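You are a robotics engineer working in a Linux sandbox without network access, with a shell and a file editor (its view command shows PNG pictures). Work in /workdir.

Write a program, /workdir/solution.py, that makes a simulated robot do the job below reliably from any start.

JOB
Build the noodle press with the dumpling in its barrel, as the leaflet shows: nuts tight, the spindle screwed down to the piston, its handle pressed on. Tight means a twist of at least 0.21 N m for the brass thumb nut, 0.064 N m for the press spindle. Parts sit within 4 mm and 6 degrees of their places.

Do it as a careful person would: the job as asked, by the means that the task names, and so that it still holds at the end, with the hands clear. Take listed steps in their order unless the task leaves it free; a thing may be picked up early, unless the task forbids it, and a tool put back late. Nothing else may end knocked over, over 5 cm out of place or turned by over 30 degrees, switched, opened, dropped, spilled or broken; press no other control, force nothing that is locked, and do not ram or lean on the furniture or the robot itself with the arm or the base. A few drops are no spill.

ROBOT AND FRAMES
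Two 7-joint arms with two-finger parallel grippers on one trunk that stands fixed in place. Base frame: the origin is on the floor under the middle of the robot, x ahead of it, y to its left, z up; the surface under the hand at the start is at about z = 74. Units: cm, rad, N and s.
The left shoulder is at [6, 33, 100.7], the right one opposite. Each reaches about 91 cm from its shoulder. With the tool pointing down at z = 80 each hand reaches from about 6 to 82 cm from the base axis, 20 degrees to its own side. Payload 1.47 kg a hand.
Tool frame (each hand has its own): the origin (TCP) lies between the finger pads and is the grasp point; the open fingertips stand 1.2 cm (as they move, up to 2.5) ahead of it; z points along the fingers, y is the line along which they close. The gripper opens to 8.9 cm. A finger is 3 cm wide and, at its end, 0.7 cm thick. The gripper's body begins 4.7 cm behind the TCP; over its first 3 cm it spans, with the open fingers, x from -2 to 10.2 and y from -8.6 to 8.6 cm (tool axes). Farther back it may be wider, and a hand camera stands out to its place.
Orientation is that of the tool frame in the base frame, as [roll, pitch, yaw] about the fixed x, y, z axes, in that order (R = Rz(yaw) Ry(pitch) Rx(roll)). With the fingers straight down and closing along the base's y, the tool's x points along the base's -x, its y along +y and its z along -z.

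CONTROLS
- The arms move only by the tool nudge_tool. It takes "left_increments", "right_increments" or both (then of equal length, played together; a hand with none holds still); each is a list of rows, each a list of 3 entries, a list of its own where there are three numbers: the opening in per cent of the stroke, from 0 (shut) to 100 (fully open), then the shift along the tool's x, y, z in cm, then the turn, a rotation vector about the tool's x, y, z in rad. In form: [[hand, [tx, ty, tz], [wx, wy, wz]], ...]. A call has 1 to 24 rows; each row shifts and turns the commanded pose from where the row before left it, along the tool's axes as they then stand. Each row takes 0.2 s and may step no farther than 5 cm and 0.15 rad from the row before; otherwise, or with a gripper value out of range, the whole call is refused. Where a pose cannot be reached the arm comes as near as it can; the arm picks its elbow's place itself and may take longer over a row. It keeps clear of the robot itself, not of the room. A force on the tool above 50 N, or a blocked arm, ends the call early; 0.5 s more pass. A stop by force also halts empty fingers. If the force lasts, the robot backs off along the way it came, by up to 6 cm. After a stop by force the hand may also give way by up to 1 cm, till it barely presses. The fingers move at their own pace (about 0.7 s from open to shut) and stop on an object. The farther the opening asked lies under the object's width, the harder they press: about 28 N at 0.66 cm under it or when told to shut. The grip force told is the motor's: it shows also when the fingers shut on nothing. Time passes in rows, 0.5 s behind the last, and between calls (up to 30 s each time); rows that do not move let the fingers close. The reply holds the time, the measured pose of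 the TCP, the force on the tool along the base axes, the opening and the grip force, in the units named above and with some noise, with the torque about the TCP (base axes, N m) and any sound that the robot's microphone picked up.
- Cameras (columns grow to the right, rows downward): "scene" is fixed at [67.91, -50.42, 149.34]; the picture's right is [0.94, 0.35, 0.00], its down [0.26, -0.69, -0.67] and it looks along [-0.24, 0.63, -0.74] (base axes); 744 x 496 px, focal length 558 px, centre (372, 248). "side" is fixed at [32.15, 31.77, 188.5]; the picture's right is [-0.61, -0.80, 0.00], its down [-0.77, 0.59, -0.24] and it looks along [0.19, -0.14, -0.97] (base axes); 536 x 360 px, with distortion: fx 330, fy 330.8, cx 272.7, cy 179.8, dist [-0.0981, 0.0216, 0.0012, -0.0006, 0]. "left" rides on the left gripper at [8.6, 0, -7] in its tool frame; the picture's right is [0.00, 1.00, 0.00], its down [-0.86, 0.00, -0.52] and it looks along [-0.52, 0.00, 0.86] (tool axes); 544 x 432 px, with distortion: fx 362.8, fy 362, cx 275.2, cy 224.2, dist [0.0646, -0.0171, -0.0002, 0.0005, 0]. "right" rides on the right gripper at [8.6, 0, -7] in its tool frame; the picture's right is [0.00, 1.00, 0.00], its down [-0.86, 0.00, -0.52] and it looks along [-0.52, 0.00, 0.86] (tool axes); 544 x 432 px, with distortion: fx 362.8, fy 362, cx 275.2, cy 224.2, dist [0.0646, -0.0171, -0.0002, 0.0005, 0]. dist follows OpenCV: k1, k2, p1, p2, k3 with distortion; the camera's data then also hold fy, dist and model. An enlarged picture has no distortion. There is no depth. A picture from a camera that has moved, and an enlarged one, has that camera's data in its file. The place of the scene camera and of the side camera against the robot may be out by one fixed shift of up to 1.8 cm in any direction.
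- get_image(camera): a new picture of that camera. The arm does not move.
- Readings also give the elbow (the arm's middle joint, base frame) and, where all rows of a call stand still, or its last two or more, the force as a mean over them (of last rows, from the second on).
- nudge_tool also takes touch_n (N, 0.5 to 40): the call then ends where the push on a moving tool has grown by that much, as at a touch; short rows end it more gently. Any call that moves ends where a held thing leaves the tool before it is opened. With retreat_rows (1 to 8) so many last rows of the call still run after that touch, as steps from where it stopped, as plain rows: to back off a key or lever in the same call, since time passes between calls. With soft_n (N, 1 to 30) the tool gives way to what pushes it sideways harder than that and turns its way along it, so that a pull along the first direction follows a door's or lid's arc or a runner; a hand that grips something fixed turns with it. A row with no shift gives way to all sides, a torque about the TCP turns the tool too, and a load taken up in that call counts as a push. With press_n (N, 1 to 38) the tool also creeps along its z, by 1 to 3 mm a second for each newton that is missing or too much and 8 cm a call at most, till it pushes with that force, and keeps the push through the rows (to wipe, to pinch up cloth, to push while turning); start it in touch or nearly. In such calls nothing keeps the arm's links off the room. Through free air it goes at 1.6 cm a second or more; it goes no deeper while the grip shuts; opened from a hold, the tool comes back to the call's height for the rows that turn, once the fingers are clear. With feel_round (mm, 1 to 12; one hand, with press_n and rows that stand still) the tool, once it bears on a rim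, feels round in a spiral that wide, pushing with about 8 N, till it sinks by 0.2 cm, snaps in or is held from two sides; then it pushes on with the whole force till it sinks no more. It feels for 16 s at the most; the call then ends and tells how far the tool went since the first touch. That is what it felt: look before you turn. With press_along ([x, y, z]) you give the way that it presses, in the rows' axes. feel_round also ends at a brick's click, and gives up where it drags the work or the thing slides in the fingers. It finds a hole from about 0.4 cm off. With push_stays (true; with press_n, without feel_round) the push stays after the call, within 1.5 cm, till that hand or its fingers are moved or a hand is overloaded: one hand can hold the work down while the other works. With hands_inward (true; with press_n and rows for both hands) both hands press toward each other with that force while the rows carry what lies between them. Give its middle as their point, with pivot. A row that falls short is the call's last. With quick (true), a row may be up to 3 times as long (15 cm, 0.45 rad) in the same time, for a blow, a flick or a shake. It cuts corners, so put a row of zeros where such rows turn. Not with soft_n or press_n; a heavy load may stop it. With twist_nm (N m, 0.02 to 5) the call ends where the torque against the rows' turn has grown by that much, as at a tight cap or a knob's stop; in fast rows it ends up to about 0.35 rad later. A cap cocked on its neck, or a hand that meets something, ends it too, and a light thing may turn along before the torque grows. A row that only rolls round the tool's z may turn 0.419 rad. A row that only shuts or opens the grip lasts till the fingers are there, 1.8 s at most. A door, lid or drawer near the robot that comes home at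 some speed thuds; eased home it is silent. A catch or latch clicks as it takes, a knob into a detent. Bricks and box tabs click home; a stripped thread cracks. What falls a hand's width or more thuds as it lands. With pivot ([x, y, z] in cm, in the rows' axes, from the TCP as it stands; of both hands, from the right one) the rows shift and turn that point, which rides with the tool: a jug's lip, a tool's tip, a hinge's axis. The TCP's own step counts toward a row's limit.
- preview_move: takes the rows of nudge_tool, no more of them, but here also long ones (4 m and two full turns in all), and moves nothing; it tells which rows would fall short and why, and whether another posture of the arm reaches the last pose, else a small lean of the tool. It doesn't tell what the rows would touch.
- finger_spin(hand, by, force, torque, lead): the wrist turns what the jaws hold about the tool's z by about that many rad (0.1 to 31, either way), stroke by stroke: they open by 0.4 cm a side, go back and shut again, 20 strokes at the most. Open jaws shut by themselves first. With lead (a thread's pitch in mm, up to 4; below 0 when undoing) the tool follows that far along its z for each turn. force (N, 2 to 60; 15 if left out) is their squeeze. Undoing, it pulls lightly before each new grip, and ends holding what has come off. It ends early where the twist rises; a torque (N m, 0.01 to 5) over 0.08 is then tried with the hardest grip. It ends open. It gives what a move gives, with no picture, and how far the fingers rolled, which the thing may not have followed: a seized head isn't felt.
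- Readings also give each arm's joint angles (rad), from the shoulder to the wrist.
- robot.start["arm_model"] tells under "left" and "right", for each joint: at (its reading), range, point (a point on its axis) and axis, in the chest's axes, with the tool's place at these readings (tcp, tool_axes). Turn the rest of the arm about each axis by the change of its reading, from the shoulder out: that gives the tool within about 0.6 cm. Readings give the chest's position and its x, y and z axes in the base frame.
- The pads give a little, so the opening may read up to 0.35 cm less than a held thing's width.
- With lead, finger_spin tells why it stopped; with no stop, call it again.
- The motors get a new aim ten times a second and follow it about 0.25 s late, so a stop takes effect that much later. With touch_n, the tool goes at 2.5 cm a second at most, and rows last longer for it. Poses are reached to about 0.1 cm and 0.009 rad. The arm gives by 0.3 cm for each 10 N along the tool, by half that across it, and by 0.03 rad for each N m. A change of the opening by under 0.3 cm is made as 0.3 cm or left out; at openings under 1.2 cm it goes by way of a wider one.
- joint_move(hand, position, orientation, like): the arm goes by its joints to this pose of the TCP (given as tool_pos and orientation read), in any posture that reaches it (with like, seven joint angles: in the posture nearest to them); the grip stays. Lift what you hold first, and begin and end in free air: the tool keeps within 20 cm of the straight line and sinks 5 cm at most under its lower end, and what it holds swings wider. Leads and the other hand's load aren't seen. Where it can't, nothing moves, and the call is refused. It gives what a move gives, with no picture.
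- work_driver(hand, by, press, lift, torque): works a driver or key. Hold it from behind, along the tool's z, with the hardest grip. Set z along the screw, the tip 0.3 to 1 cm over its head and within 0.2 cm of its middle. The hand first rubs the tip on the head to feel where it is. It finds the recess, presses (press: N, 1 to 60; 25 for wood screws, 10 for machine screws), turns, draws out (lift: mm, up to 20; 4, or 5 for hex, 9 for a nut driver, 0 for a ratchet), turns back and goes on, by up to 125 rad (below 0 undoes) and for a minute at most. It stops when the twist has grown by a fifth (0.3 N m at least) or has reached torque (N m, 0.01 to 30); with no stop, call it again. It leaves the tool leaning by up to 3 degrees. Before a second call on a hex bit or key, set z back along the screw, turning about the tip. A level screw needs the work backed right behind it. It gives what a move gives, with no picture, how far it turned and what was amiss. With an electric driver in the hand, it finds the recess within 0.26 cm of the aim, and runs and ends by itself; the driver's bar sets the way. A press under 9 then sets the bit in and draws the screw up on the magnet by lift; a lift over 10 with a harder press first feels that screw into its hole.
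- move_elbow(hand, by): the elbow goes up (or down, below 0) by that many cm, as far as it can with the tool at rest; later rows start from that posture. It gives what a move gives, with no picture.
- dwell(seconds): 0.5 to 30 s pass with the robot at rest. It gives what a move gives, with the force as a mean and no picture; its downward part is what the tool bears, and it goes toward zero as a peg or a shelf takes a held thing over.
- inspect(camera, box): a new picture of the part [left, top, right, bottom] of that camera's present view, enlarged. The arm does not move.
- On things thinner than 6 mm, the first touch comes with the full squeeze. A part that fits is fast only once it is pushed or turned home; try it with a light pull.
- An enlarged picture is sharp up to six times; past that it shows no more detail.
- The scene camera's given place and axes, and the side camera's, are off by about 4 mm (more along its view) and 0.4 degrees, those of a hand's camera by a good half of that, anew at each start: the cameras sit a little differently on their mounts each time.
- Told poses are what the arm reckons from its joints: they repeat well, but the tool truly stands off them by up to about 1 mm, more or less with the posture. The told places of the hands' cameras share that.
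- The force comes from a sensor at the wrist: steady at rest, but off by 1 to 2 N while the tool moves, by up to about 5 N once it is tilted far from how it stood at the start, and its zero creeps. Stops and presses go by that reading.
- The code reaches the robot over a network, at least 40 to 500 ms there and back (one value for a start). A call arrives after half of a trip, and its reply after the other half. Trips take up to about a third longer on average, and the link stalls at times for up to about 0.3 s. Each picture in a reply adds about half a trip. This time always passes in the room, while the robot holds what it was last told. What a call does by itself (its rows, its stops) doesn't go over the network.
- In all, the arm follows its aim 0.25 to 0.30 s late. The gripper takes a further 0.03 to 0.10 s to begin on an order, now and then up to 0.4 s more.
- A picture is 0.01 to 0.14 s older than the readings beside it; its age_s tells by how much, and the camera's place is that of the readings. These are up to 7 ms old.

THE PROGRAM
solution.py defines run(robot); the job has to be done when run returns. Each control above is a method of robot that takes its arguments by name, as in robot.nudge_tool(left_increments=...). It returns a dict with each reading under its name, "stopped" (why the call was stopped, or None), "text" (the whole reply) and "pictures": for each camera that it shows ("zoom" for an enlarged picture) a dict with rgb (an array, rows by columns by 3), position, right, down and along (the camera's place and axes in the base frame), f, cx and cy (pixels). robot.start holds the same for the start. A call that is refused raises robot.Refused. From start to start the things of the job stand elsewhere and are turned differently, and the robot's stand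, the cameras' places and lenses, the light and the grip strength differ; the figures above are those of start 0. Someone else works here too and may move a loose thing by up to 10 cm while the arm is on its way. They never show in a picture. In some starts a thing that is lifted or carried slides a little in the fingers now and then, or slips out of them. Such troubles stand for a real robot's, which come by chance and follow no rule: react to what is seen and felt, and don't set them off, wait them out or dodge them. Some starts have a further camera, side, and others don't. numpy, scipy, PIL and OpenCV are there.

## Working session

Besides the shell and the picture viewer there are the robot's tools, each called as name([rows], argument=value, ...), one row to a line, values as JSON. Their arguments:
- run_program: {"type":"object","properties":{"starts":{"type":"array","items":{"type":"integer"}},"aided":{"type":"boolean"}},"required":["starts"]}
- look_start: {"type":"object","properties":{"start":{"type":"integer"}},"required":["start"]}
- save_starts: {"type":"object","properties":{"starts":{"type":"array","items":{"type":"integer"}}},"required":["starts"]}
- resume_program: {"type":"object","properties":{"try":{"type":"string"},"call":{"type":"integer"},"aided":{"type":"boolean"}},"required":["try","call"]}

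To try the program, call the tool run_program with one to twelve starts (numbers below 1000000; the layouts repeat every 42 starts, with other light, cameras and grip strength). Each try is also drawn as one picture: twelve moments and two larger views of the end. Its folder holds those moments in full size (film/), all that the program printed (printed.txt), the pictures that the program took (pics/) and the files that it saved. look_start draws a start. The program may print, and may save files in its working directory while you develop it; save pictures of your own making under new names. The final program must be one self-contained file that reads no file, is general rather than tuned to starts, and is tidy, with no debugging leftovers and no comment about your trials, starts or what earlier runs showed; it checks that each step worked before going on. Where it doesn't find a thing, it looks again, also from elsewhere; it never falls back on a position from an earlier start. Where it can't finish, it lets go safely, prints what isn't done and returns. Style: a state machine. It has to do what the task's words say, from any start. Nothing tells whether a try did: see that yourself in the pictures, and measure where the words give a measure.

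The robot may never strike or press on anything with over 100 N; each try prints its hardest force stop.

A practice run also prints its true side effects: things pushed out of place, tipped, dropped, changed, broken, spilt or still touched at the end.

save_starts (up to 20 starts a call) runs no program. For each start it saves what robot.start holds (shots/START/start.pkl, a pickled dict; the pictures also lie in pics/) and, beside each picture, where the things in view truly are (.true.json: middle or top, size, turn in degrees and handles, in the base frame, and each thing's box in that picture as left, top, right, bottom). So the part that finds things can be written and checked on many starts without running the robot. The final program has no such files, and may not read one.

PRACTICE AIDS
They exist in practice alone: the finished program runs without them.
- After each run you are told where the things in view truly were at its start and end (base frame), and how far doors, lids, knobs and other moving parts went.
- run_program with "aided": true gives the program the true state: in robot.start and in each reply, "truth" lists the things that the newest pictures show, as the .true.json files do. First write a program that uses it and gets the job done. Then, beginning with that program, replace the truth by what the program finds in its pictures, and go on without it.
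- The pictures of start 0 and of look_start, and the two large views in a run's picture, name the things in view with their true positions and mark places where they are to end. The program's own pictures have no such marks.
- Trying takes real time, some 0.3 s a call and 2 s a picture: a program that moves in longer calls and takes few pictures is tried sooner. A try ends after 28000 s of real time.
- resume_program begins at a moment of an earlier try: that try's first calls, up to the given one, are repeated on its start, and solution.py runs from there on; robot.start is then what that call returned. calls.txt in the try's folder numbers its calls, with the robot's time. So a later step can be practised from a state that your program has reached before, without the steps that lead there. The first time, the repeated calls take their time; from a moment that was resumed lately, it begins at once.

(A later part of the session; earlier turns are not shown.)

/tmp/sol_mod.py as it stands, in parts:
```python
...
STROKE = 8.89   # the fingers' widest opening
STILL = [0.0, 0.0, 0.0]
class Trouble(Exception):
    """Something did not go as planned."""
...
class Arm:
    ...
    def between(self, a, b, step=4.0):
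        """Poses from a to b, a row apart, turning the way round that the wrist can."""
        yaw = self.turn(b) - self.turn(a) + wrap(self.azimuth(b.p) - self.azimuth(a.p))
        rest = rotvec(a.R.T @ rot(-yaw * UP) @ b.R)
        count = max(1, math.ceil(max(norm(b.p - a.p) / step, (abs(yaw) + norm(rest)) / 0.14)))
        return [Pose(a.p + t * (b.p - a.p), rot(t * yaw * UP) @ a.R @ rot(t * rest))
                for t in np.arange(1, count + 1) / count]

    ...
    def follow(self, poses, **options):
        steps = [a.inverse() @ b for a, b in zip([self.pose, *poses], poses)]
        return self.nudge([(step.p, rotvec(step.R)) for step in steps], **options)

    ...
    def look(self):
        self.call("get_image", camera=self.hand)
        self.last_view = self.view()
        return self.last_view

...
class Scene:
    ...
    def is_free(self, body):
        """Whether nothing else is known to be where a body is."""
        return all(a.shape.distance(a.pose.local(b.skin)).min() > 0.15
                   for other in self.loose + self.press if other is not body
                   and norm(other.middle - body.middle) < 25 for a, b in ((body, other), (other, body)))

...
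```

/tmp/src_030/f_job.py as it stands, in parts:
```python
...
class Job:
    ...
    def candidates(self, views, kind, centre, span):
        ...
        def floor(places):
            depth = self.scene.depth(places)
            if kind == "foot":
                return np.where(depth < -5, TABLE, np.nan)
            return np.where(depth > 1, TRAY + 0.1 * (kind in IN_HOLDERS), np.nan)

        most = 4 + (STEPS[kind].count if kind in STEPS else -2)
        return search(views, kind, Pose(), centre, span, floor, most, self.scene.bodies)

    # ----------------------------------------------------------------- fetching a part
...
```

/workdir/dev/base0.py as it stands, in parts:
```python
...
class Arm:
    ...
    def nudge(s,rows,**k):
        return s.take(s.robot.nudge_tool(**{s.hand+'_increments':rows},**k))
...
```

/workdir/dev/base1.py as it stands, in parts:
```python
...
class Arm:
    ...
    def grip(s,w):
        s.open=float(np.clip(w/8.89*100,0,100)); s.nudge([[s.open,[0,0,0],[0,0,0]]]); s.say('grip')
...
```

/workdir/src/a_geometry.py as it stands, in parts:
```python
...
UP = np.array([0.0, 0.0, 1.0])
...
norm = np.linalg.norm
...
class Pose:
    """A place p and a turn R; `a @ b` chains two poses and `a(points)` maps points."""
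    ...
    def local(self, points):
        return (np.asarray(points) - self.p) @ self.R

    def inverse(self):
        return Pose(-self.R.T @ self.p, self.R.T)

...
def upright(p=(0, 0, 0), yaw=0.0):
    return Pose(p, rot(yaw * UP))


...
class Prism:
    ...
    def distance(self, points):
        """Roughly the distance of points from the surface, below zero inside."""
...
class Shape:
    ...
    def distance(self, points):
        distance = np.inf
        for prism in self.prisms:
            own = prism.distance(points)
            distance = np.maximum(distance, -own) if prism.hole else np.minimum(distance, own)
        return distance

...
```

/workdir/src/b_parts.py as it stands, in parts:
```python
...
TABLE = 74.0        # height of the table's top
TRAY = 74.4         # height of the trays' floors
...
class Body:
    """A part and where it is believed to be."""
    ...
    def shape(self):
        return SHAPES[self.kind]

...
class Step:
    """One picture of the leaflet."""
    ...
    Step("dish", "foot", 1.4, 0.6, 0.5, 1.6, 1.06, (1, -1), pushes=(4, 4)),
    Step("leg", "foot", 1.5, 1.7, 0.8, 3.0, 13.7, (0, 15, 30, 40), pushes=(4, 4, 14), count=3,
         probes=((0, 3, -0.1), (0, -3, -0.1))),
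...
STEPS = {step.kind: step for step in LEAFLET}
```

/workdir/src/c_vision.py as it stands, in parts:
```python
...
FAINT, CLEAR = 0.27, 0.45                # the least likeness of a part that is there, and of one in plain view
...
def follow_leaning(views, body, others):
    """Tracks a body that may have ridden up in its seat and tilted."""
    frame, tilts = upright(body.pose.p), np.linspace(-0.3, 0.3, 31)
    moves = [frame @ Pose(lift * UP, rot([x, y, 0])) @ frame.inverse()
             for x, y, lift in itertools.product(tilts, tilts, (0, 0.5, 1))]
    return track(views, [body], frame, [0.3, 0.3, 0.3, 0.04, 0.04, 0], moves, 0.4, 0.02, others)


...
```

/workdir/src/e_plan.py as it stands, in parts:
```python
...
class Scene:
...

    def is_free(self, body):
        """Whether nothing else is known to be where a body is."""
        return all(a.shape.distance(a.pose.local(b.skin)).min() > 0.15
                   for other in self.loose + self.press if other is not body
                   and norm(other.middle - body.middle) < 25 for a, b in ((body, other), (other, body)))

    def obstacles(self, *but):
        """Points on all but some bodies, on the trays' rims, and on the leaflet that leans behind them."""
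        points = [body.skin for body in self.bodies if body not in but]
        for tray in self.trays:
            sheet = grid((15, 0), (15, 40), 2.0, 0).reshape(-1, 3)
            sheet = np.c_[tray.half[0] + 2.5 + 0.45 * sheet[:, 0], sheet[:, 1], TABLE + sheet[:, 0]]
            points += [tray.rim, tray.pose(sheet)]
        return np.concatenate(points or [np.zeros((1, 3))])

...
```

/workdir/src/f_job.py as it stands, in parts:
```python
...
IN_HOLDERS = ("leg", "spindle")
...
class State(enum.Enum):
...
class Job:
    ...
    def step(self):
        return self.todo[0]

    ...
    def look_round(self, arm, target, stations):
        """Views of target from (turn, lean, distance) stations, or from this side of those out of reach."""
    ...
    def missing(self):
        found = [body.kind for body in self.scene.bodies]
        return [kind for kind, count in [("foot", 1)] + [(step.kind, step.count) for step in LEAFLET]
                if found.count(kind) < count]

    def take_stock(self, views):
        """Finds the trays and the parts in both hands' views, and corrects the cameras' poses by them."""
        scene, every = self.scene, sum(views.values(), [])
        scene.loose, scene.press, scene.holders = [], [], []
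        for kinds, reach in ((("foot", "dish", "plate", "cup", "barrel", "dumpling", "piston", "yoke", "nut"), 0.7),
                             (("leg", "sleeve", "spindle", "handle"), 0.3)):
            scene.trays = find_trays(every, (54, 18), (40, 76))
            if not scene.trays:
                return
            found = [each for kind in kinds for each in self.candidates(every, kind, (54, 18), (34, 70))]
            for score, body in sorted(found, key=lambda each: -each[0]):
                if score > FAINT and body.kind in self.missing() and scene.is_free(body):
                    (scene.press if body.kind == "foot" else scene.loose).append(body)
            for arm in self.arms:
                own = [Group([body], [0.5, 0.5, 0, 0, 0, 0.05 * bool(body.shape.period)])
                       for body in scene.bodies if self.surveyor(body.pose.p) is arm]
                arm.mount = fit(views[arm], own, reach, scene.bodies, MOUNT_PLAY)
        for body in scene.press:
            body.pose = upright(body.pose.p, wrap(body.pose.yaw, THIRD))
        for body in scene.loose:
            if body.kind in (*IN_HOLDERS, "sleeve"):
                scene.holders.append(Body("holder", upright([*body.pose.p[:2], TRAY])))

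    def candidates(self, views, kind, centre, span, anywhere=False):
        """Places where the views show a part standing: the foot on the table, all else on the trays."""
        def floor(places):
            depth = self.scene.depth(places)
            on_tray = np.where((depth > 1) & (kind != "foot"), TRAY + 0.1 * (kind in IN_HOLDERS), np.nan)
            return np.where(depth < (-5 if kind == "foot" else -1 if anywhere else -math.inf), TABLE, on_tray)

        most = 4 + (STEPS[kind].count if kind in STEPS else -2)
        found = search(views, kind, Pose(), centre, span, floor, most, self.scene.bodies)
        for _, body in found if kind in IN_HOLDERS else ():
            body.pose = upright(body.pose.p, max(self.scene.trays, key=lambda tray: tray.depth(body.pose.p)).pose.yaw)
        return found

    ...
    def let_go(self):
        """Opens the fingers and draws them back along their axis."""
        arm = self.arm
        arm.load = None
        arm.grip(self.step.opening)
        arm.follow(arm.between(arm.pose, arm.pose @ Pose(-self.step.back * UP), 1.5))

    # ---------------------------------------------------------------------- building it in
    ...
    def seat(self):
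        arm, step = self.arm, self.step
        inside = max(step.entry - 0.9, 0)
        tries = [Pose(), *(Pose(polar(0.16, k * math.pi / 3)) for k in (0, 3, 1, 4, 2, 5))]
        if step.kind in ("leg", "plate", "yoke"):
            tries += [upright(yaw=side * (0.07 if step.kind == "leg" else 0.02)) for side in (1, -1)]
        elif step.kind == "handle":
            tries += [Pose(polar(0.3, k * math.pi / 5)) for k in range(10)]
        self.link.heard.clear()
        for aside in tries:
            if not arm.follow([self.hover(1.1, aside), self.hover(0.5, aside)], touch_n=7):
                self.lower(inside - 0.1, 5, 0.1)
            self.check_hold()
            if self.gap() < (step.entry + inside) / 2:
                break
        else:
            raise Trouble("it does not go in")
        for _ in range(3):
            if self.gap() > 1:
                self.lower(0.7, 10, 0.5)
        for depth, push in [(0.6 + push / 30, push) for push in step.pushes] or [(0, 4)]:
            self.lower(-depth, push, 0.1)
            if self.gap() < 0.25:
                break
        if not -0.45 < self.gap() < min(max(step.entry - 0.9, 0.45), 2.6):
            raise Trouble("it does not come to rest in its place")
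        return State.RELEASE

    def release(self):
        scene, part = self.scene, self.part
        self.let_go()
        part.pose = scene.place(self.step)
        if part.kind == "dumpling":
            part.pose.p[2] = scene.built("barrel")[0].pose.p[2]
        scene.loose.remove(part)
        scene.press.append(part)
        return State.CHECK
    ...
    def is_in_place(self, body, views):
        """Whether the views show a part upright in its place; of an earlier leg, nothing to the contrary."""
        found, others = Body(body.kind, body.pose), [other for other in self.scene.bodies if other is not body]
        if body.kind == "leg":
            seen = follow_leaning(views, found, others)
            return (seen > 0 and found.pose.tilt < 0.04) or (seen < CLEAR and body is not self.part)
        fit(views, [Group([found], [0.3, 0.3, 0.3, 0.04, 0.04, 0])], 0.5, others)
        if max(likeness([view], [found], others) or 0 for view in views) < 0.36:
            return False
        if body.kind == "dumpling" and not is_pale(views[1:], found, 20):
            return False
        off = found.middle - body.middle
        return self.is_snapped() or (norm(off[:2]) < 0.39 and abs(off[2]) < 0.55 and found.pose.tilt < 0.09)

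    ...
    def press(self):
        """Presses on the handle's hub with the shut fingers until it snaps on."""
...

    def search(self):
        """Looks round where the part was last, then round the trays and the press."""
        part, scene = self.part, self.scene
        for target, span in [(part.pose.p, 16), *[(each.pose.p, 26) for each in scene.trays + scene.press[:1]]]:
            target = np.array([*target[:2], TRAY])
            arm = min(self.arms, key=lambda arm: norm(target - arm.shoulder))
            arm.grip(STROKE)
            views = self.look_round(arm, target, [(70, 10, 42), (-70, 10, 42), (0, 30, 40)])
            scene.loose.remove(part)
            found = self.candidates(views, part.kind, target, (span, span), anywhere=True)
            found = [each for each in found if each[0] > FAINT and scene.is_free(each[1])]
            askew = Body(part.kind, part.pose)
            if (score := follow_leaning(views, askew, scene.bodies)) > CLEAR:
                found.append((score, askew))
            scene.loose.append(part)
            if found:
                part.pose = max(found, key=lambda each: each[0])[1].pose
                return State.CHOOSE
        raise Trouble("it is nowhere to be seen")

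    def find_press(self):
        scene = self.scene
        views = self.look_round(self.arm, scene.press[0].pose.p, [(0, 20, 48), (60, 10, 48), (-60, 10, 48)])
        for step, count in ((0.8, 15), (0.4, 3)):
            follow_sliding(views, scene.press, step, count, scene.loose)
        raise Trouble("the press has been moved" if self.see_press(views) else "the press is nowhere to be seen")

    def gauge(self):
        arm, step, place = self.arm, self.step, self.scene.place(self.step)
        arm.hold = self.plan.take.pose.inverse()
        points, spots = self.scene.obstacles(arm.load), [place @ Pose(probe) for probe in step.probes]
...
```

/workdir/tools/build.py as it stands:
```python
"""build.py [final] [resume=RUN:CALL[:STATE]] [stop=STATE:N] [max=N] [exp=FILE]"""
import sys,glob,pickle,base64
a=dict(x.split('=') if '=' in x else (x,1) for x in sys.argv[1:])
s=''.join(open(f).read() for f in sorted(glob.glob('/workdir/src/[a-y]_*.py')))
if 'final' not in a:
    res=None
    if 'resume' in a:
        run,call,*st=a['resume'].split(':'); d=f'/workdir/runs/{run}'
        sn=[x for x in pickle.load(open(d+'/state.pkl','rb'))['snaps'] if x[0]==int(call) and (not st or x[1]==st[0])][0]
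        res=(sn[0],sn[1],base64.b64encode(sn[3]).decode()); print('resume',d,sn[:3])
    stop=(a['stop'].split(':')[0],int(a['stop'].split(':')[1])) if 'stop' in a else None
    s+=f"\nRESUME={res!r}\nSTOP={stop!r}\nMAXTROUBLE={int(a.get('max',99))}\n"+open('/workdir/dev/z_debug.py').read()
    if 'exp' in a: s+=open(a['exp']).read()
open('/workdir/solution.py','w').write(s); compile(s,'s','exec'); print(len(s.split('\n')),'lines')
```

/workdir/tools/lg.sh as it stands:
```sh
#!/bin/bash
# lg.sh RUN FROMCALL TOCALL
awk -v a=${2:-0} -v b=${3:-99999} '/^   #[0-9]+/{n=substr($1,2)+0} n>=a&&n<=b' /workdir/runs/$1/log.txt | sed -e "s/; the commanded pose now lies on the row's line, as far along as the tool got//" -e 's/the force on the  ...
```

```bash
cd /workdir; tools/lg.sh 045_start21 28 60 | cut -c1-220
```

```text
mounts [[0.157, 0.282, -0.408, 0.0, 0.007, -0.004], [-0.01, 0.164, -0.077, 0.004, 0.002, -0.003]]
 plate [40.66 55.3 74.4] 121.0
 dish [41.46 34.84 74.4] 0.0
 cup [52.45 33.96 74.4] 0.0
 yoke [56.15 55.52 74.4] 120.7
 dumpling [38.63 -27.94 74.4] 0.0
 nut [37.05 -3.29 74.4] 0.0
 barrel [52.73 -27.89 74.4] 0.0
 nut [37.1 -18.37 74.4] 0.0
 nut [37.07 -10.79 74.4] 0.0
 piston [44.15 -18.33 74.4] 0.0
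 sleeve [52.69 -18.32 74.4] 0.0
 sleeve [52.68 -10.77 74.4] 0.0
 sleeve [52.68 -3.23 74.4] 0.0
 spindle [62.3 -27.83 74.5] 0.0
 handle [61.96 36.6 74.4] -0.0
 leg [62.23 -18.29 74.5] 0.0
 leg [62.24 -10.75 74.5] 0.0
 leg [62.21 -3.22 74.5] 0.0
 foot [51.37 14.99 74.] 0.1
CHOOSE dish call 28 t 64 
REACH dish call 28 t 64 left lean 1 facing 345->345 
 #29 [88.1] L nudge 1 p[47.27 45.53 104.01] f[-0.4 0.2 -0.2] t[-0.04 -0.06 -0.02] w1.55 g0.1 q[0.14 2.52 -0.1] 
 #30 [91.3] L nudge 12 p[43.4 42.17 82.88] f[-0.4 0.9 1.7] t[0.02 -0.07 0.07] w1.55 g0.1 q[-0.27 2.16 -1.09] 
 TRUE catch dish [41.3, 34.8, 75.2] -89.0 0 [74.4, 76.1]
 track dish d[-0.01 -0. 0.] r[0. 0. 0.] -> [41.45 34.84 74.4] yaw 0.0 like 0.88
 #32 [93.2] L nudge 3 p[43.37 42.27 79.96] f[-0.3 0.7 1.6] t[0.04 -0.07 0.05] w1.55 g0.1 q[-0.25 2.16 -1.13] 
 TRUE catch dish [41.3, 34.8, 75.2] -89.0 0 [74.4, 76.1]
 track dish d[-0. -0.01 0.] r[0. 0. 0.] -> [41.44 34.83 74.4] yaw 0.0 like 0.83
GRASP dish call 33 t 93 
 #34 [96.0] L nudge 8 {touch_n: 7} p[42.93 40.28 77.43] f[-0.2 0.8 1.6] t[0.04 -0.06 0.06] w1.55 g0.2 q[-0.23 2.22 -1.16] 
 #35 [97.4] L nudge 1 p[42.95 40.3 77.48] f[0.1 0.4 2.5] t[0.01 -0.07 0.04] w0.44 g26.1 q[-0.23 2.22 -1.16] 
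 #36 [99.1] L nudge 5 p[43. 40.28 80.93] f[-0.3 0.6 1.1] t[0.07 -0.08 0.05] w0.44 g25.9 q[-0.24 2.22 -1.1] 
ALIGN dish call 36 t 99 
 #37 [101.5] L nudge 8 p[49.99 21.22 85.55] f[-0.2 0.5 1.4] t[0.03 -0.05 0.04] w0.0 g22.6 q[-0.03 2.15 -0.73] stopped in row 8 : the held thing left the tool
TROUBLE it is not in the fingers
RECOVER dish call 37 t 102 
 #38 [102.7] L nudge 1 p[49.97 21.24 85.54] f[-0.5 0.9 1.6] t[0.01 -0.09 0.08] w1.6 g0.0 q[-0.03 2.15 -0.73] 
 #39 [104.1] L nudge 3 p[50.46 23.09 88.1] f[-0.4 1. 1.5] t[0. -0.08 0.07] w1.6 g0.0 q[-0.05 2.11 -0.71] 
SEARCH dish call 39 t 104 
 #40 [105.7] L nudge 1 p[50.45 23.07 88.07] f[-0.3 0.8 1.4] t[0.02 -0.06 0.06] w8.88 g0.0 q[-0.05 2.11 -0.71] 
 #41 [109.5] L nudge 15 p[53.71 21.55 105.19] f[0. 0.1 -0.2] t[-0.03 -0.01 -0.01] w8.88 g0.0 q[0.24 1.85 1.19] 
 #43 [114.6] L nudge 20 p[48.15 7.76 105.26] f[-0.2 0.4 0.8] t[-0.04 -0.04 0.01] w8.88 g0.1 q[0.2 1.84 -1.19] 
 #45 [118.5] L nudge 14 p[45.49 17.01 103.9] f[-0.2 0.9 0.2] t[-0.12 0. -0.04] w8.88 g0.1 q[0.3 2.53 -0.23] 
 track dish d[0. 0. 0.] r[0. 0. 0.] -> [48.46 15.7 82.5] yaw -0.1 like 0.00
 #47 [120.8] L nudge 1 p[45.5 16.98 103.95] f[-0.2 0.5 0.3] t[-0.08 0.01 -0.01] w8.88 g0.1 q[0.3 2.53 -0.23] 
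 #48 [125.4] L nudge 19 p[50.58 54.26 105.36] f[-0.2 -0.2 -0.2] t[0.03 -0.05 -0.01] w8.88 g0.0 q[0.43 1.83 1.2] 
 #50 [130.6] L nudge 20 p[54.92 40.05 105.26] f[0. 0.4 0.5] t[-0.06 0. 0.] w8.88 g0.1 q[0.33 1.84 -1.2] 
 #52 [134.5] L nudge 14 p[47.24 45.5 103.92] f[-0.4 0.4 -0.4] t[-0.05 -0.08 -0.03] w8.88 g0.0 q[0.46 2.51 -0.33] 
 track dish d[0. 0. 0.] r[0. 0. 0.] -> [48.46 15.7 82.5] yaw -0.1 like 0.00
 #54 [136.5] R nudge 1 p[43.95 -58.94 110.02] f[0.3 0.5 0.4] t[-0.08 0.06 0.] w8.88 g0.0 q[-0.35 1.73 0.01] 
 #55 [139.0] L nudge 8 p[43.88 58.96 110.01] f[-0.1 0. -0.1] t[0. -0.03 0.] w8.88 g0.1 q[0.45 1.73 -0.03] 
 #56 [143.6] R nudge 19 p[49.58 -8.42 105.11] f[0.4 0.1 0.1] t[0. 0.07 0.01] w8.88 g0.1 q[0.07 1.82 -1.19] 
 #58 [148.8] R nudge 20 p[54.88 -22.25 105.22] f[0.3 0.5 0.2] t[-0.07 0.05 -0.02] w8.88 g0.0 q[0.07 1.81 1.19] 
 #60 [152.7] R nudge 14 p[46.67 -17.48 103.99] f[-0.2 0. 0.3] t[0.01 -0.01 0.] w8.88 g0.1 q[-0.09 2.51 0.06] 
```

```bash
cd /workdir; for d in runs/0[34]*_start*; do if [ -f $d/log.txt ]; then awk -v d=$d '/^[A-Z_]+ /{st=$1" "$2} /left the tool/{print d, st, $1, $2, $6,$7,$8,$9,$10}' $d/log.txt; fi; done | cut -c1-150; echo; for d in runs/041_*; do echo $d; grep -v "^  (call" $d/printed.txt | head -12 | cut -c1-140; done
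```

```text
runs/030_start25 GRASP piston #237 [431.2] p[ 58.84 -23.13 83.9 ]
runs/030_start3 GRASP dumpling #190 [414.5] p[ 48.32 -18.19 78.53] f[
runs/030_start3 GRASP dumpling #195 [421.6] p[ 48.33 -18.19 78.57] f[-0.1
runs/030_start3 GRASP dumpling #264 [550.2] p[ 48.3 -18.41 78.49] f[
runs/032_start11 GRASP dumpling #205 [459.9] p[ 43.85 -33.67 78.76] f[-0.1
runs/032_start12 GRASP dumpling #223 [514.2] p[ 38.87 -28.02 78.62] f[-0.5
runs/032_start2 GRASP handle #629 [1276.4] p[71.63 38.28 81.06] f[0.9 0.
runs/032_start2 TROUBLE the TROUBLE the short: stopped in row 5
runs/032_start31 GRASP dumpling #209 [436.6] p[ 38.62 -33.06 78.6 ]
runs/032_start6 GRASP dumpling #194 [415.2] p[ 50.29 -37.68 78.86] f[
runs/032_start8 SEAT dumpling #201 [438.8] {'touch_n': 5} p[55.84 16.12 93.57]
runs/033_start3 GRASP dish #36 [109.5] p[51.18 51.66 80.95] f[-0.1 0.
runs/041_start29 GRASP nut #316 [662.4] p[42.22 -8.51 80.68] f[ 0.2
runs/041_start29 GRASP nut #335 [703.8] p[42.14 -8.68 80.18] f[-0.1 0.5
runs/041_start29 TROUBLE the TROUBLE the short: stopped in row 5
runs/041_start30 GRASP nut #489 [1000.4] p[32.2 -8.43 80.57] f[0.7 0.6
runs/041_start32 GRASP dumpling #193 [420.2] p[ 38.61 -13.13 78.44] f[-0.3
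runs/041_start38 GRASP cup #167 [363.7] p[60.2 45.73 81.07] f[-0.1 0.1
runs/041_start38 GRASP dumpling #227 [485.0] p[ 48.5 -18.57 79.18] f[-0.5
runs/041_start38 TROUBLE the TROUBLE the short: stopped in row 1
runs/041_start38 ALIGN yoke #332 [685.0] p[63.52 59.78 88.39] f[-0.4 0.6
runs/041_start38 TROUBLE the TROUBLE the short: stopped in row 4
runs/045_start21 ALIGN dish #37 [101.5] p[49.99 21.22 85.55] f[-0.2 0.5
runs/045_start33 ALIGN dish #37 [109.2] p[44.82 16.29 85.56] f[-0.4 0.2

runs/041_start27
  long seat handle (call 637)
The noodle press is built.
clock 1249.7 calls 655 left to do 0
runs/041_start28
  long seat sleeve (call 281)
nut: it is not where it was
  long seat spindle (call 583)
  long seat handle (call 652)
The noodle press is built.
clock 1444.4 calls 669 left to do 0
runs/041_start29
  long seat leg (call 87)
nut: it is not in the fingers
nut: the left hand fell short: stopped in row 5 (left hand): the held thing left the tool; the commanded pose is now the measured one
The noodle press is built.
clock 1370.7 calls 677 left to do 0
runs/041_start30
  long seat leg (call 88)
  long seat cup (call 162)
  long seat barrel (call 188)
  long seat piston (call 233)
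nut: it is not in the fingers
  long seat handle (call 666)
The noodle press is built.
clock 1373.7 calls 672 left to do 0
runs/041_start32
  long seat leg (call 108)
  long seat cup (call 155)
The noodle press is built.
clock 1274.2 calls 632 left to do 0
runs/041_start33
  jump foot [ 0.76 -0.15 -0.  ] in CHECK (call 69)
  long seat cup (call 151)
dumpling: it is not where it was
  long seat spindle (call 584)
The noodle press is built.
clock 1511.2 calls 651 left to do 0
runs/041_start34
  jump foot [0.32 1.13 0.  ] in CHECK (call 109)
  long seat barrel (call 197)
barrel: it is not in its place
barrel: it is not where it was
barrel: no hand can bring the barrel to the press
  jump barrel [ 0.03 -0.06  0.97] in SEARCH (call 248)
barrel: no hand can bring the barrel to the press
barrel: no hand can bring the barrel to the press
  jump barrel [-0.01  0.07  0.96] in SEARCH (call 254)
barrel: no hand can bring the barrel to the press
  jump barrel [0.16 0.07 1.  ] in SEARCH (call 257)
barrel: no hand can bring the barrel to the press
runs/041_start35
  long seat barrel (call 174)
The noodle press is built.
clock 1224.8 calls 629 left to do 0
runs/041_start36
leg: it is not in its place
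  jump leg [-0.08 -0.02  0.93] in SEARCH (call 74)
  long seat cup (call 179)
The noodle press is built.
clock 1339.9 calls 683 left to do 0
runs/041_start37
  long seat piston (call 212)
nut: it is not where it was
  long seat handle (call 648)
The noodle press is built.
clock 1233.5 calls 654 left to do 0
runs/041_start38
leg: it does not go in
  jump leg [ 0.31  0.4  -0.  ] in ALIGN (call 126)
cup: it is not in the fingers
  jump cup [ 0.06  0.02 -0.92] in SEARCH (call 176)
dumpling: the left hand fell short: stopped in row 1 (left hand): the held thing left the tool; the commanded pose is now the measured one
yoke: the left hand fell short: stopped in row 4 (left hand): the held thing left the tool; the commanded pose is now the measured one
The noodle press is built.
clock 1357.3 calls 678 left to do 0
runs/041_start39
  jump leg [ 0.1  -0.01  0.97] in CHECK (call 67)
  jump foot [ 1.22 -2.18 -0.  ] in FIND_PRESS (call 114)
leg: the press has been moved
  jump leg [-0.07  0.05  1.16] in CHECK (call 117)
leg: it is not in its place
  jump leg [-0.04  0.16  1.2 ] in SEARCH (call 125)
cup: the press does not show
cup: the press does not show
cup: it does not go in
  long seat cup (call 243)
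cup: it is not in its place
cup: no hand can bring the cup to the press
```

```bash
cd /workdir; cp -r src /tmp/src_before_ctx; python3 - <<'E'
import re
p='src/f_job.py'; s=open(p).read()
def rep(a,b):
    global s
    assert s.count(a)==1,(s.count(a),a)
    s=s.replace(a,b)
rep('''        """Opens the fingers and draws them back along their axis."""
        arm = self.arm
        arm.load = None
        arm.grip(self.step.opening)
        arm.follow(arm.between(arm.pose, arm.pose @ Pose(-self.step.back * UP), 1.5))
''','''        """Opens the fingers and draws them back along their axis."""
        arm = self.arm
        arm.load, arm.asked = None, self.step.opening
        arm.nudge([(STILL, STILL)] * 2 + [(-self.step.back / 4 * UP, STILL)] * 4)
''')
rep('''            raise Trouble("it does not come to rest in its place")
        return State.RELEASE
''','''            raise Trouble("it does not come to rest in its place")
        if step.kind == "leg":
            self.free_peg()
        return State.RELEASE

    def free_peg(self):
        """Turns a leg's square peg to one end of its play and back to the middle, where it does not bind."""
        arm, axis = self.arm, upright(self.part.pose.p)
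        arm.follow([axis @ upright(-0.2 * UP, angle) @ axis.inverse() @ arm.pose
                    for angle in (0, 0.1, 0.1, 0.055, 0.055, 0.055)])
''')
rep('''        """Whether the views show a part upright in its place; of an earlier leg, nothing to the contrary."""
        found, others = Body(body.kind, body.pose), [other for other in self.scene.bodies if other is not body]
        if body.kind == "leg":
            seen = follow_leaning(views, found, others)
            return (seen > 0 and found.pose.tilt < 0.04) or (seen < CLEAR and body is not self.part)
''','''        """Whether the views show a part upright in its place; a leg that they miss gets a second look."""
        found, others = Body(body.kind, body.pose), [other for other in self.scene.bodies if other is not body]
        if body.kind == "leg":
            seen = follow_leaning(views, found, others) or follow_leaning(
                self.look_round(self.arm, body.middle, [(50, 0, 38), (-50, 0, 38)]), found, others)
            return seen > 0 and found.pose.tilt < 0.04
''')
a=s.index('    def search(self):'); b=s.index('    def find_press(self):')
s=s[:a]+'''    def search(self):
        """Looks round where the part was last, then round the trays and the press, until it shows clearly."""
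        part, scene, best = self.part, self.scene, (FAINT, None)
        for target, span in [(part.pose.p, 16), *[(each.pose.p, 26) for each in scene.trays + scene.press[:1]]]:
            target = np.array([*target[:2], TRAY])
            arm = min(self.arms, key=lambda arm: norm(target - arm.shoulder))
            arm.grip(STROKE)
            views = self.look_round(arm, target, [(70, 10, 42), (-70, 10, 42), (0, 30, 40)])
            best = max([best, *self.sightings(views, target, span)], key=lambda each: each[0])
            if best[0] > CLEAR:
                break
        if not best[1]:
            raise Trouble("it is nowhere to be seen")
        part.pose = best[1].pose
        return State.CHOOSE

    def sightings(self, views, centre, span):
        """Where the views may show the lost part, standing or propped up on something: (likeness, body)."""
        part, scene = self.part, self.scene
        scene.loose.remove(part)
        found = self.candidates(views, part.kind, centre, (span, span), anywhere=True)
        for pose in [part.pose, *(body.pose for _, body in found)]:
            askew = Body(part.kind, pose)
            found.append((follow_leaning(views, askew, scene.bodies) - 0.08, askew))
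        found = [(score, body) for score, body in found if scene.is_free(body) or score > CLEAR
                 and all(norm(other.middle - body.middle) > 2 for other in scene.loose + scene.press[1:])]
        scene.loose.append(part)
        return found

'''+s[b:]
rep('''            on_tray = np.where((depth > 1) & (kind != "foot"), TRAY + 0.1 * (kind in IN_HOLDERS), np.nan)
            return np.where(depth < (-5 if kind == "foot" else -1 if anywhere else -math.inf), TABLE, on_tray)
''','''            if kind == "foot":
                return np.where(depth < -5, TABLE, np.nan)
            elsewhere = np.nan
            if anywhere:
                elsewhere = TABLE + STEPS["dish"].seat * (norm(places - self.scene.press[0].pose.p * [1, 1, 0], axis=1) < 9)
            return np.where(depth > (0 if anywhere else 1), TRAY + 0.1 * (kind in IN_HOLDERS), elsewhere)
''')
open(p,'w').write(s)
p='src/b_parts.py'; s=open(p).read()
rep('Step("leg", "foot", 1.5, 1.7, 0.8, 3.0, 13.7','Step("leg", "foot", 1.5, 1.7, 0.8, 5.5, 13.7')
open(p,'w').write(s)
E
cat tools/plan42.py | head -40; cat runs/045_start21/calls.txt | sed -n 35,42p
```

```text
import sys; sys.path.insert(0,'/workdir/tools')
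from vis import *
class FakeRobot:
    class Refused(Exception): pass
    def __init__(s,n): s.start=pickle.load(open(f'/workdir/shots/{n}/start.pkl','rb'))
def setup(n):
    B=world(n); link=Link(FakeRobot(n)); link.reply=dict(link.reply); arms=[Arm(link,h) for h in('left','right')]
    sc=Scene(); sc.press=[b for b in B if b.kind=='foot']; sc.loose=[b for b in B if b.kind!='foot']
    f=sc.press[0].pose; f.R=rot(wrap(f.yaw,THIRD)*UP)
    legs=sorted([b for b in B if b.kind=='leg'],key=lambda b:b.pose.p[1]); ty=wrap(heading(legs[2].pose.p-legs[0].pose.p)-math.pi/2)
    for dy in (-31.4,32.5):
        P=upright([*(f.p[:2]),0],ty)@Pose([-1.4,dy,0]); sc.trays.append(Tray(P(np.array([[-16.9,-19.5,0],[16.9,-19.5,0],[16.9,19.5,0],[-16.9,19.5,0]]))[:,:2]))
    sc.holders=[Body('holder',upright([*b.pose.p[:2],TRAY])) for b in B if b.kind in('leg','spindle','sleeve')]
    return link,arms,sc
def put(arm,pose,w=None):
    r=arm.link.reply; r[arm.hand+'_tool_pos']=pose.p; r[arm.hand+'_orientation']=Rotation.from_matrix(pose.R).as_euler('xyz')
    if w is not None: r[arm.hand+'_width']=w
    if arm.load: arm.load.pose=pose@arm.hold
def go(arm,goal,sc):
    t=time.time(); a=arm.pose; way=route(arm,goal,sc); put(arm,goal)
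    return f"{sum(norm(p.p-q.p) for p,q in zip([a]+way,way)):.0f}cm/{time.time()-t:.1f}s"
if __name__=='__main__':
  for n in map(int,sys.argv[1:]):
    link,arms,sc=setup(n); print('== start',n,sc.press[0].pose.p,{k:sum(b.kind==k for b in sc.loose) for k in STEPS if sum(b.kind==k for b in sc.loose)!=STEPS[k].count})
    for a in arms: put(a,a.parking)
    for step in LEAFLET:
      for k in range(step.count):
        try:
          part=min([b for b in sc.loose if b.kind==step.kind],key=lambda b:norm(b.pose.p-sc.press[0].pose.p))
          while 1:
            t=time.time(); pl=plan_for(arms,step,part,sc); t=time.time()-t; a=pl.arm; place=pl.spot or sc.place(step)
            o=arms[a is arms[0]]; r0=go(o,o.parking,sc)
            put(a,a.pose,step.opening); r1=go(a,pl.take.near(part.pose)+4*UP,sc); put(a,part.pose@pl.take.pose,step.width); a.take(part)
            pts=sc.obstacles(part); g1=clearance(pts,a.pose,step.opening); s1=a.slack([a.pose])[0]; f1=math.degrees(a.turn(a.pose)); lo=lowest(a.pose,step.width)-TRAY
            put(a,a.pose+3.5*UP); r2=go(a,pl.tool(place)+((0 if pl.spot else step.entry)+2.5)*UP,sc); put(a,pl.tool(place))
            print(f"{step.kind:9s}{a.hand:6s}lean {pl.take.lean:3d} turn {f1:5.0f} {math.degrees(a.turn(a.pose)):5.0f} gap {g1:.1f} {clearance(pts,a.pose,step.opening):.1f} slack {s1:.2f} {a.slack([a.pose])[0]:.2f} low {lo:.2f} plan {t:.1f}s {r0} {r1} {r2}", 'RELAY %s'%place.p.round() if pl.spot else '')
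            a.load=None; put(a,pl.put.near(place),step.opening)
            if not pl.spot: break
          if step.thread:
            a,run=plan_strokes(arms,step,part.pose,sc.obstacles(part)); print('   strokes',a.hand,run[0].lean,len(run))
35 97.4 s nudge_tool
36 99.1 s nudge_tool
37 101.5 s nudge_tool
38 102.7 s nudge_tool
39 104.1 s nudge_tool
40 105.7 s nudge_tool
41 109.5 s nudge_tool
42 109.7 s get_image
```

```bash
cd /workdir; python3 - <<'E'
p='src/f_job.py'; s=open(p).read()
a=s.index('        def floor(places):'); b=s.index('        most = 4 +')
s=s[:a]+'''        def floor(places):
            depth, tray = self.scene.depth(places), TRAY + 0.1 * (kind in IN_HOLDERS)
            if anywhere:
                on_foot = norm((places - self.scene.press[0].pose.p)[:, :2], axis=1) < 9
                return np.select([depth > 0, on_foot], [tray, TABLE + STEPS["dish"].seat], TABLE)
            return np.where(depth < -5, TABLE, np.nan) if kind == "foot" else np.where(depth > 1, tray, np.nan)

'''+s[b:]
s=s.replace('''"""Places where the views show a part standing: the foot on the table, all else on the trays."""''','''"""Places where the views show a part standing: the foot on the table, the others on the trays."""''')
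open(p,'w').write(s)
E
for d in runs/0[34]*_start*; do [ -f $d/log.txt ] && awk -v d=$d '/^[A-Z_]+ /{st=$1} st=="SEARCH" && /track/ && $NF>0 {print d, $2, $NF}' $d/log.txt; done | head -30
sed -i 's/plan_for(arms,step,part,sc);/plan_for(arms,step,part,sc,[]);/' tools/plan42.py; sed -n 40,60p tools/plan42.py
(timeout 500 python3 tools/plan42.py 0 3 6 9 12 15 18 | grep -E "==|^leg|Error|rouble" | cut -c1-110) 
```

```text
runs/036_start16 leg 0.57
runs/038_start19 leg 0.71
runs/040_start5 dish 0.88
runs/041_start29 nut 0.38
runs/041_start34 barrel 0.40
runs/041_start34 barrel 0.42
runs/041_start34 barrel 0.42
runs/041_start34 barrel 0.42
runs/041_start34 barrel 0.41
runs/041_start36 leg 0.52
runs/041_start38 cup 0.57
runs/041_start39 leg 0.50
runs/041_start39 cup 0.28
runs/041_start39 cup 0.29
runs/045_start21 dish 0.31
runs/045_start21 dish 0.41
runs/045_start21 dish 0.50
runs/045_start21 dish 0.48
runs/045_start21 dish 0.52
runs/045_start21 dish 0.53
runs/045_start33 dish 0.77
runs/045_start33 dish 0.86
            a,run=plan_strokes(arms,step,part.pose,sc.obstacles(part)); print('   strokes',a.hand,run[0].lean,len(run))
            part.pose=part.pose+(step.thread.home-step.seat)*UP
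        except Trouble as e:
          print('!!!',step.kind,e); 
          for a in arms: a.load=None; put(a,a.parking)
          part.pose=sc.place(step)
        if step.kind=='dumpling': part.pose=part.pose+-4.6*UP
        sc.loose.remove(part); sc.press.append(part)
== start 0 [61.2 25.  74. ] {}
leg      left  lean  15 turn    -8   -23 gap 2.8 3.0 slack 0.66 0.58 low 13.80 plan 0.2s 0cm/0.0s 35cm/0.0s 21
leg      left  lean  15 turn    -3   -88 gap 2.8 3.0 slack 0.42 0.84 low 13.80 plan 0.2s 0cm/0.0s 26cm/0.0s 37
leg      right lean  15 turn   -35    -0 gap 3.0 3.0 slack 0.63 0.52 low 13.80 plan 0.2s 30cm/0.0s 58cm/0.0s 3
== start 3 [61.2 25.  74. ] {}
leg      left  lean  15 turn    -9   -23 gap 2.8 3.0 slack 0.65 0.58 low 13.80 plan 0.1s 0cm/0.0s 36cm/0.0s 21
leg      left  lean  15 turn    -4   -88 gap 2.8 3.0 slack 0.41 0.84 low 13.80 plan 0.2s 0cm/0.0s 27cm/0.0s 38
leg      right lean  15 turn   -36    -0 gap 3.0 3.0 slack 0.63 0.52 low 13.80 plan 0.2s 30cm/0.0s 57cm/0.0s 3
== start 6 [53.8 10.1 74. ] {}
leg      right lean  15 turn   -67     5 gap 3.0 3.0 slack 0.73 0.67 low 13.80 plan 0.2s 53cm/0.0s 57cm/0.0s 2
leg      right lean  15 turn   -61    25 gap 3.0 3.0 slack 0.79 0.65 low 13.80 plan 0.2s 0cm/0.0s 23cm/0.0s 38
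leg      right lean   0 turn   -24     3 gap 3.0 3.0 slack 0.83 0.88 low 13.80 plan 0.2s 0cm/0.0s 42cm/0.0s 41
== start 9 [46.2 20.  74. ] {}
leg      left  lean   0 turn   -28   -45 gap 3.0 3.0 slack 0.90 0.78 low 13.80 plan 0.2s 0cm/0.0s 37cm/0.0s 21
leg      left  lean   0 turn   -23   -20 gap 3.0 3.0 slack 0.67 0.74 low 13.80 plan 0.2s 0cm/0.0s 26cm/0.0s 37
leg      right lean   0 turn   -21     8 gap 3.0 3.0 slack 0.81 0.91 low 13.80 plan 0.2s 34cm/0.0s 48cm/0.0s 4
== start 12 [51.2 15.  74. ] {}
leg      left  lean  15 turn   -12   -26 gap 3.0 3.0 slack 0.60 0.50 low 13.80 plan 0.2s 0cm/0.0s 34cm/0.0s 21
leg      left  lean  15 turn    -7   -90 gap 3.0 3.0 slack 0.66 0.80 low 13.80 plan 0.2s 0cm/0.0s 26cm/0.0s 37
leg      right lean   0 turn   -14    15 gap 3.0 3.0 slack 0.86 0.90 low 13.80 plan 0.2s 37cm/0.0s 45cm/0.0s 4
== start 15 [61.2 15.1 74. ] {}
leg      left  lean  30 turn   -31   -43 gap 3.0 3.0 slack 0.52 0.50 low 13.80 plan 0.2s 0cm/0.0s 33cm/0.0s 21
leg      right lean  30 turn   -64    30 gap 3.0 3.0 slack 0.66 0.50 low 13.80 plan 0.2s 46cm/0.0s 58cm/0.0s 3
leg      right lean  15 turn   -12    22 gap 3.0 3.0 slack 0.61 0.64 low 13.80 plan 0.2s 0cm/0.0s 38cm/0.0s 39
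== start 18 [61.2 20.  74. ] {}
leg      left  lean  15 turn    -5   -18 gap 2.8 3.0 slack 0.52 0.58 low 13.80 plan 0.2s 0cm/0.0s 35cm/0.0s 21
leg      left  lean  30 turn   -30    68 gap 3.0 3.0 slack 0.53 0.72 low 13.80 plan 0.2s 0cm/0.0s 23cm/0.0s 37
leg      right lean  15 turn   -16    18 gap 3.0 3.0 slack 0.65 0.70 low 13.80 plan 0.2s 40cm/0.0s 53cm/0.0s 3
```

```bash
cd /workdir; python3 - <<'E'
p='src/f_job.py'; s=open(p).read()
a=s.index('        found = self.candidates(views, part.kind, centre, (span, span), anywhere=True)'); b=s.index('        scene.loose.append(part)\n        return found')
s=s[:a]+'''        found = self.candidates(views, part.kind, centre, (span, span), anywhere=True)
        for askew in [Body(part.kind, body.pose) for _, body in found]:
            found.append((follow_leaning(views, askew, scene.bodies) - 0.05, askew))
        found = [(score, body) for score, body in found if scene.is_free(body, -0.2)]
        stuck = Body(part.kind, part.pose)
        if (score := follow_leaning(views, stuck, scene.bodies)) > CLEAR:
            found.append((score, stuck))
'''+s[b:]
s=s.replace('''"""Where the views may show the lost part, standing or propped up on something: (likeness, body)."""''','''"""Where the views may show the lost part, standing, propped up or stuck in its seat: (likeness, body)."""''')
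s=s.replace("body.kind in self.missing() and scene.is_free(body):","body.kind in self.missing() and scene.is_free(body, 0.15):")
open(p,'w').write(s)
p='src/e_plan.py'; s=open(p).read()
a=s.index('    def is_free(self, body):'); b=s.index('    def obstacles(self')
s=s[:a]+'''    def is_free(self, body, gap):
        """Whether a body keeps that gap to all else that is known; below zero they may touch."""
        return all(norm(a.middle - b.middle) > 1 and a.shape.distance(a.pose.local(b.skin)).min() > gap
                   for other in self.loose + self.press if other is not body
                   and norm(other.middle - body.middle) < 25 for a, b in ((body, other), (other, body)))

'''+s[b:]
open(p,'w').write(s)
E
python3 tools/build.py resume=045_start21:39:SEARCH stop=CHOOSE:16
```

```text
resume /workdir/runs/045_start21 (39, 'SEARCH', 'dish')
1795 lines
```

resume_program(try="045_start21", call=39, aided=true)

```text
start 21: the program ran to its end; ended at 308 s after 86 calls; force stops 0; side effects: none; picture: runs/046_start21/film.png
truly, at the start (base frame, cm): cast iron press foot middle [51.2, 15.0, 75.6], turned -90.0 degrees; catch dish middle [41.3, 34.8, 75.2], turned -89.0 degrees; three-cornered plate middle [42.3, 55.4, 74.8], turned -89.0 degrees; three-armed yoke middle [57.8, 55.5, 75.4], turned -89.0 degrees; press leg middle [62.2, -3.5, 84.4], turned -90.0 degrees; brass sleeve middle [52.7, -3.5, 79.1], turned -90.0 degrees; press leg middle [62.2, -11.0, 84.4], turned -90.0 degrees; brass sleeve middle [52.7, -11.0, 79.1], turned -90.0 degrees; press leg middle [62.2, -18.5, 84.4], turned -90.0 degrees; brass sleeve middle [52.7, -18.5, 79.1], turned -90.0 degrees; holed die cup middle [52.3, 34.0, 75.6], turned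 -89.0 degrees; press barrel middle [52.7, -28.0, 77.5], turned -90.0 degrees; rice dumpling middle [38.7, -28.0, 76.1], turned -90.0 degrees; press piston middle [44.2, -18.5, 77.0], turned -90.0 degrees; brass thumb nut middle [37.2, -3.5, 75.1], turned -90.0 degrees; brass thumb nut middle [37.2, -11.0, 75.1], turned -90.0 degrees
truly, at the end (base frame, cm): cast iron press foot middle [51.2, 15.0, 75.6], turned -90.0 degrees; catch dish middle [51.1, 15.0, 76.2], turned -75.0 degrees; three-cornered plate middle [42.3, 55.4, 74.8], turned -89.0 degrees; three-armed yoke middle [57.8, 55.5, 75.4], turned -89.0 degrees; press leg middle [58.4, 15.0, 85.4], turned -89.0 degrees; brass sleeve middle [52.7, -3.5, 79.1], turned -90.0 degrees; press leg middle [62.2, -11.0, 84.4], turned -90.0 degrees; brass sleeve middle [52.7, -11.0, 79.1], turned -90.0 degrees; press leg middle [62.2, -18.5, 84.4], turned -90.0 degrees; brass sleeve middle [52.7, -18.5, 79.1], turned -90.0 degrees; holed die cup middle [52.3, 34.0, 75.6], turned -89.0 degrees; press barrel middle [52.7, -28.0, 77.5], turned -90.0 degrees; rice dumpling middle [38.7, -28.0, 76.1], turned -90.0 degrees; press piston middle [44.2, -18.5, 77.0], turned -90.0 degrees; brass thumb nut middle [37.2, -3.5, 75.1], turned -90.0 degrees; brass thumb nut middle [37.2, -11.0, 75.1], turned -90.0 degrees
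  jump dish [0.11 0.02 0.68] in SEARCH (call 46)
  jump dish [0.61 0.27 0.67] in SEARCH (call 46)
  jump dish [-0.1  -0.39 -0.38] in SEARCH (call 53)
  jump dish [-0.16 -0.13  0.97] in SEARCH (call 61)
  jump dish [ 0.18 -0.07  0.81] in SEARCH (call 69)
  jump dish [ 0.16 -0.3   0.9 ] in SEARCH (call 69)
  (call 74, REACH)
dish: the right hand fell short: None
  jump dish [0.18 0.05 0.93] in SEARCH (call 82)
  jump dish [0.14 0.25 0.95] in SEARCH (call 82)
The noodle press is built.
clock 308.0 calls 125 left to do 16
```

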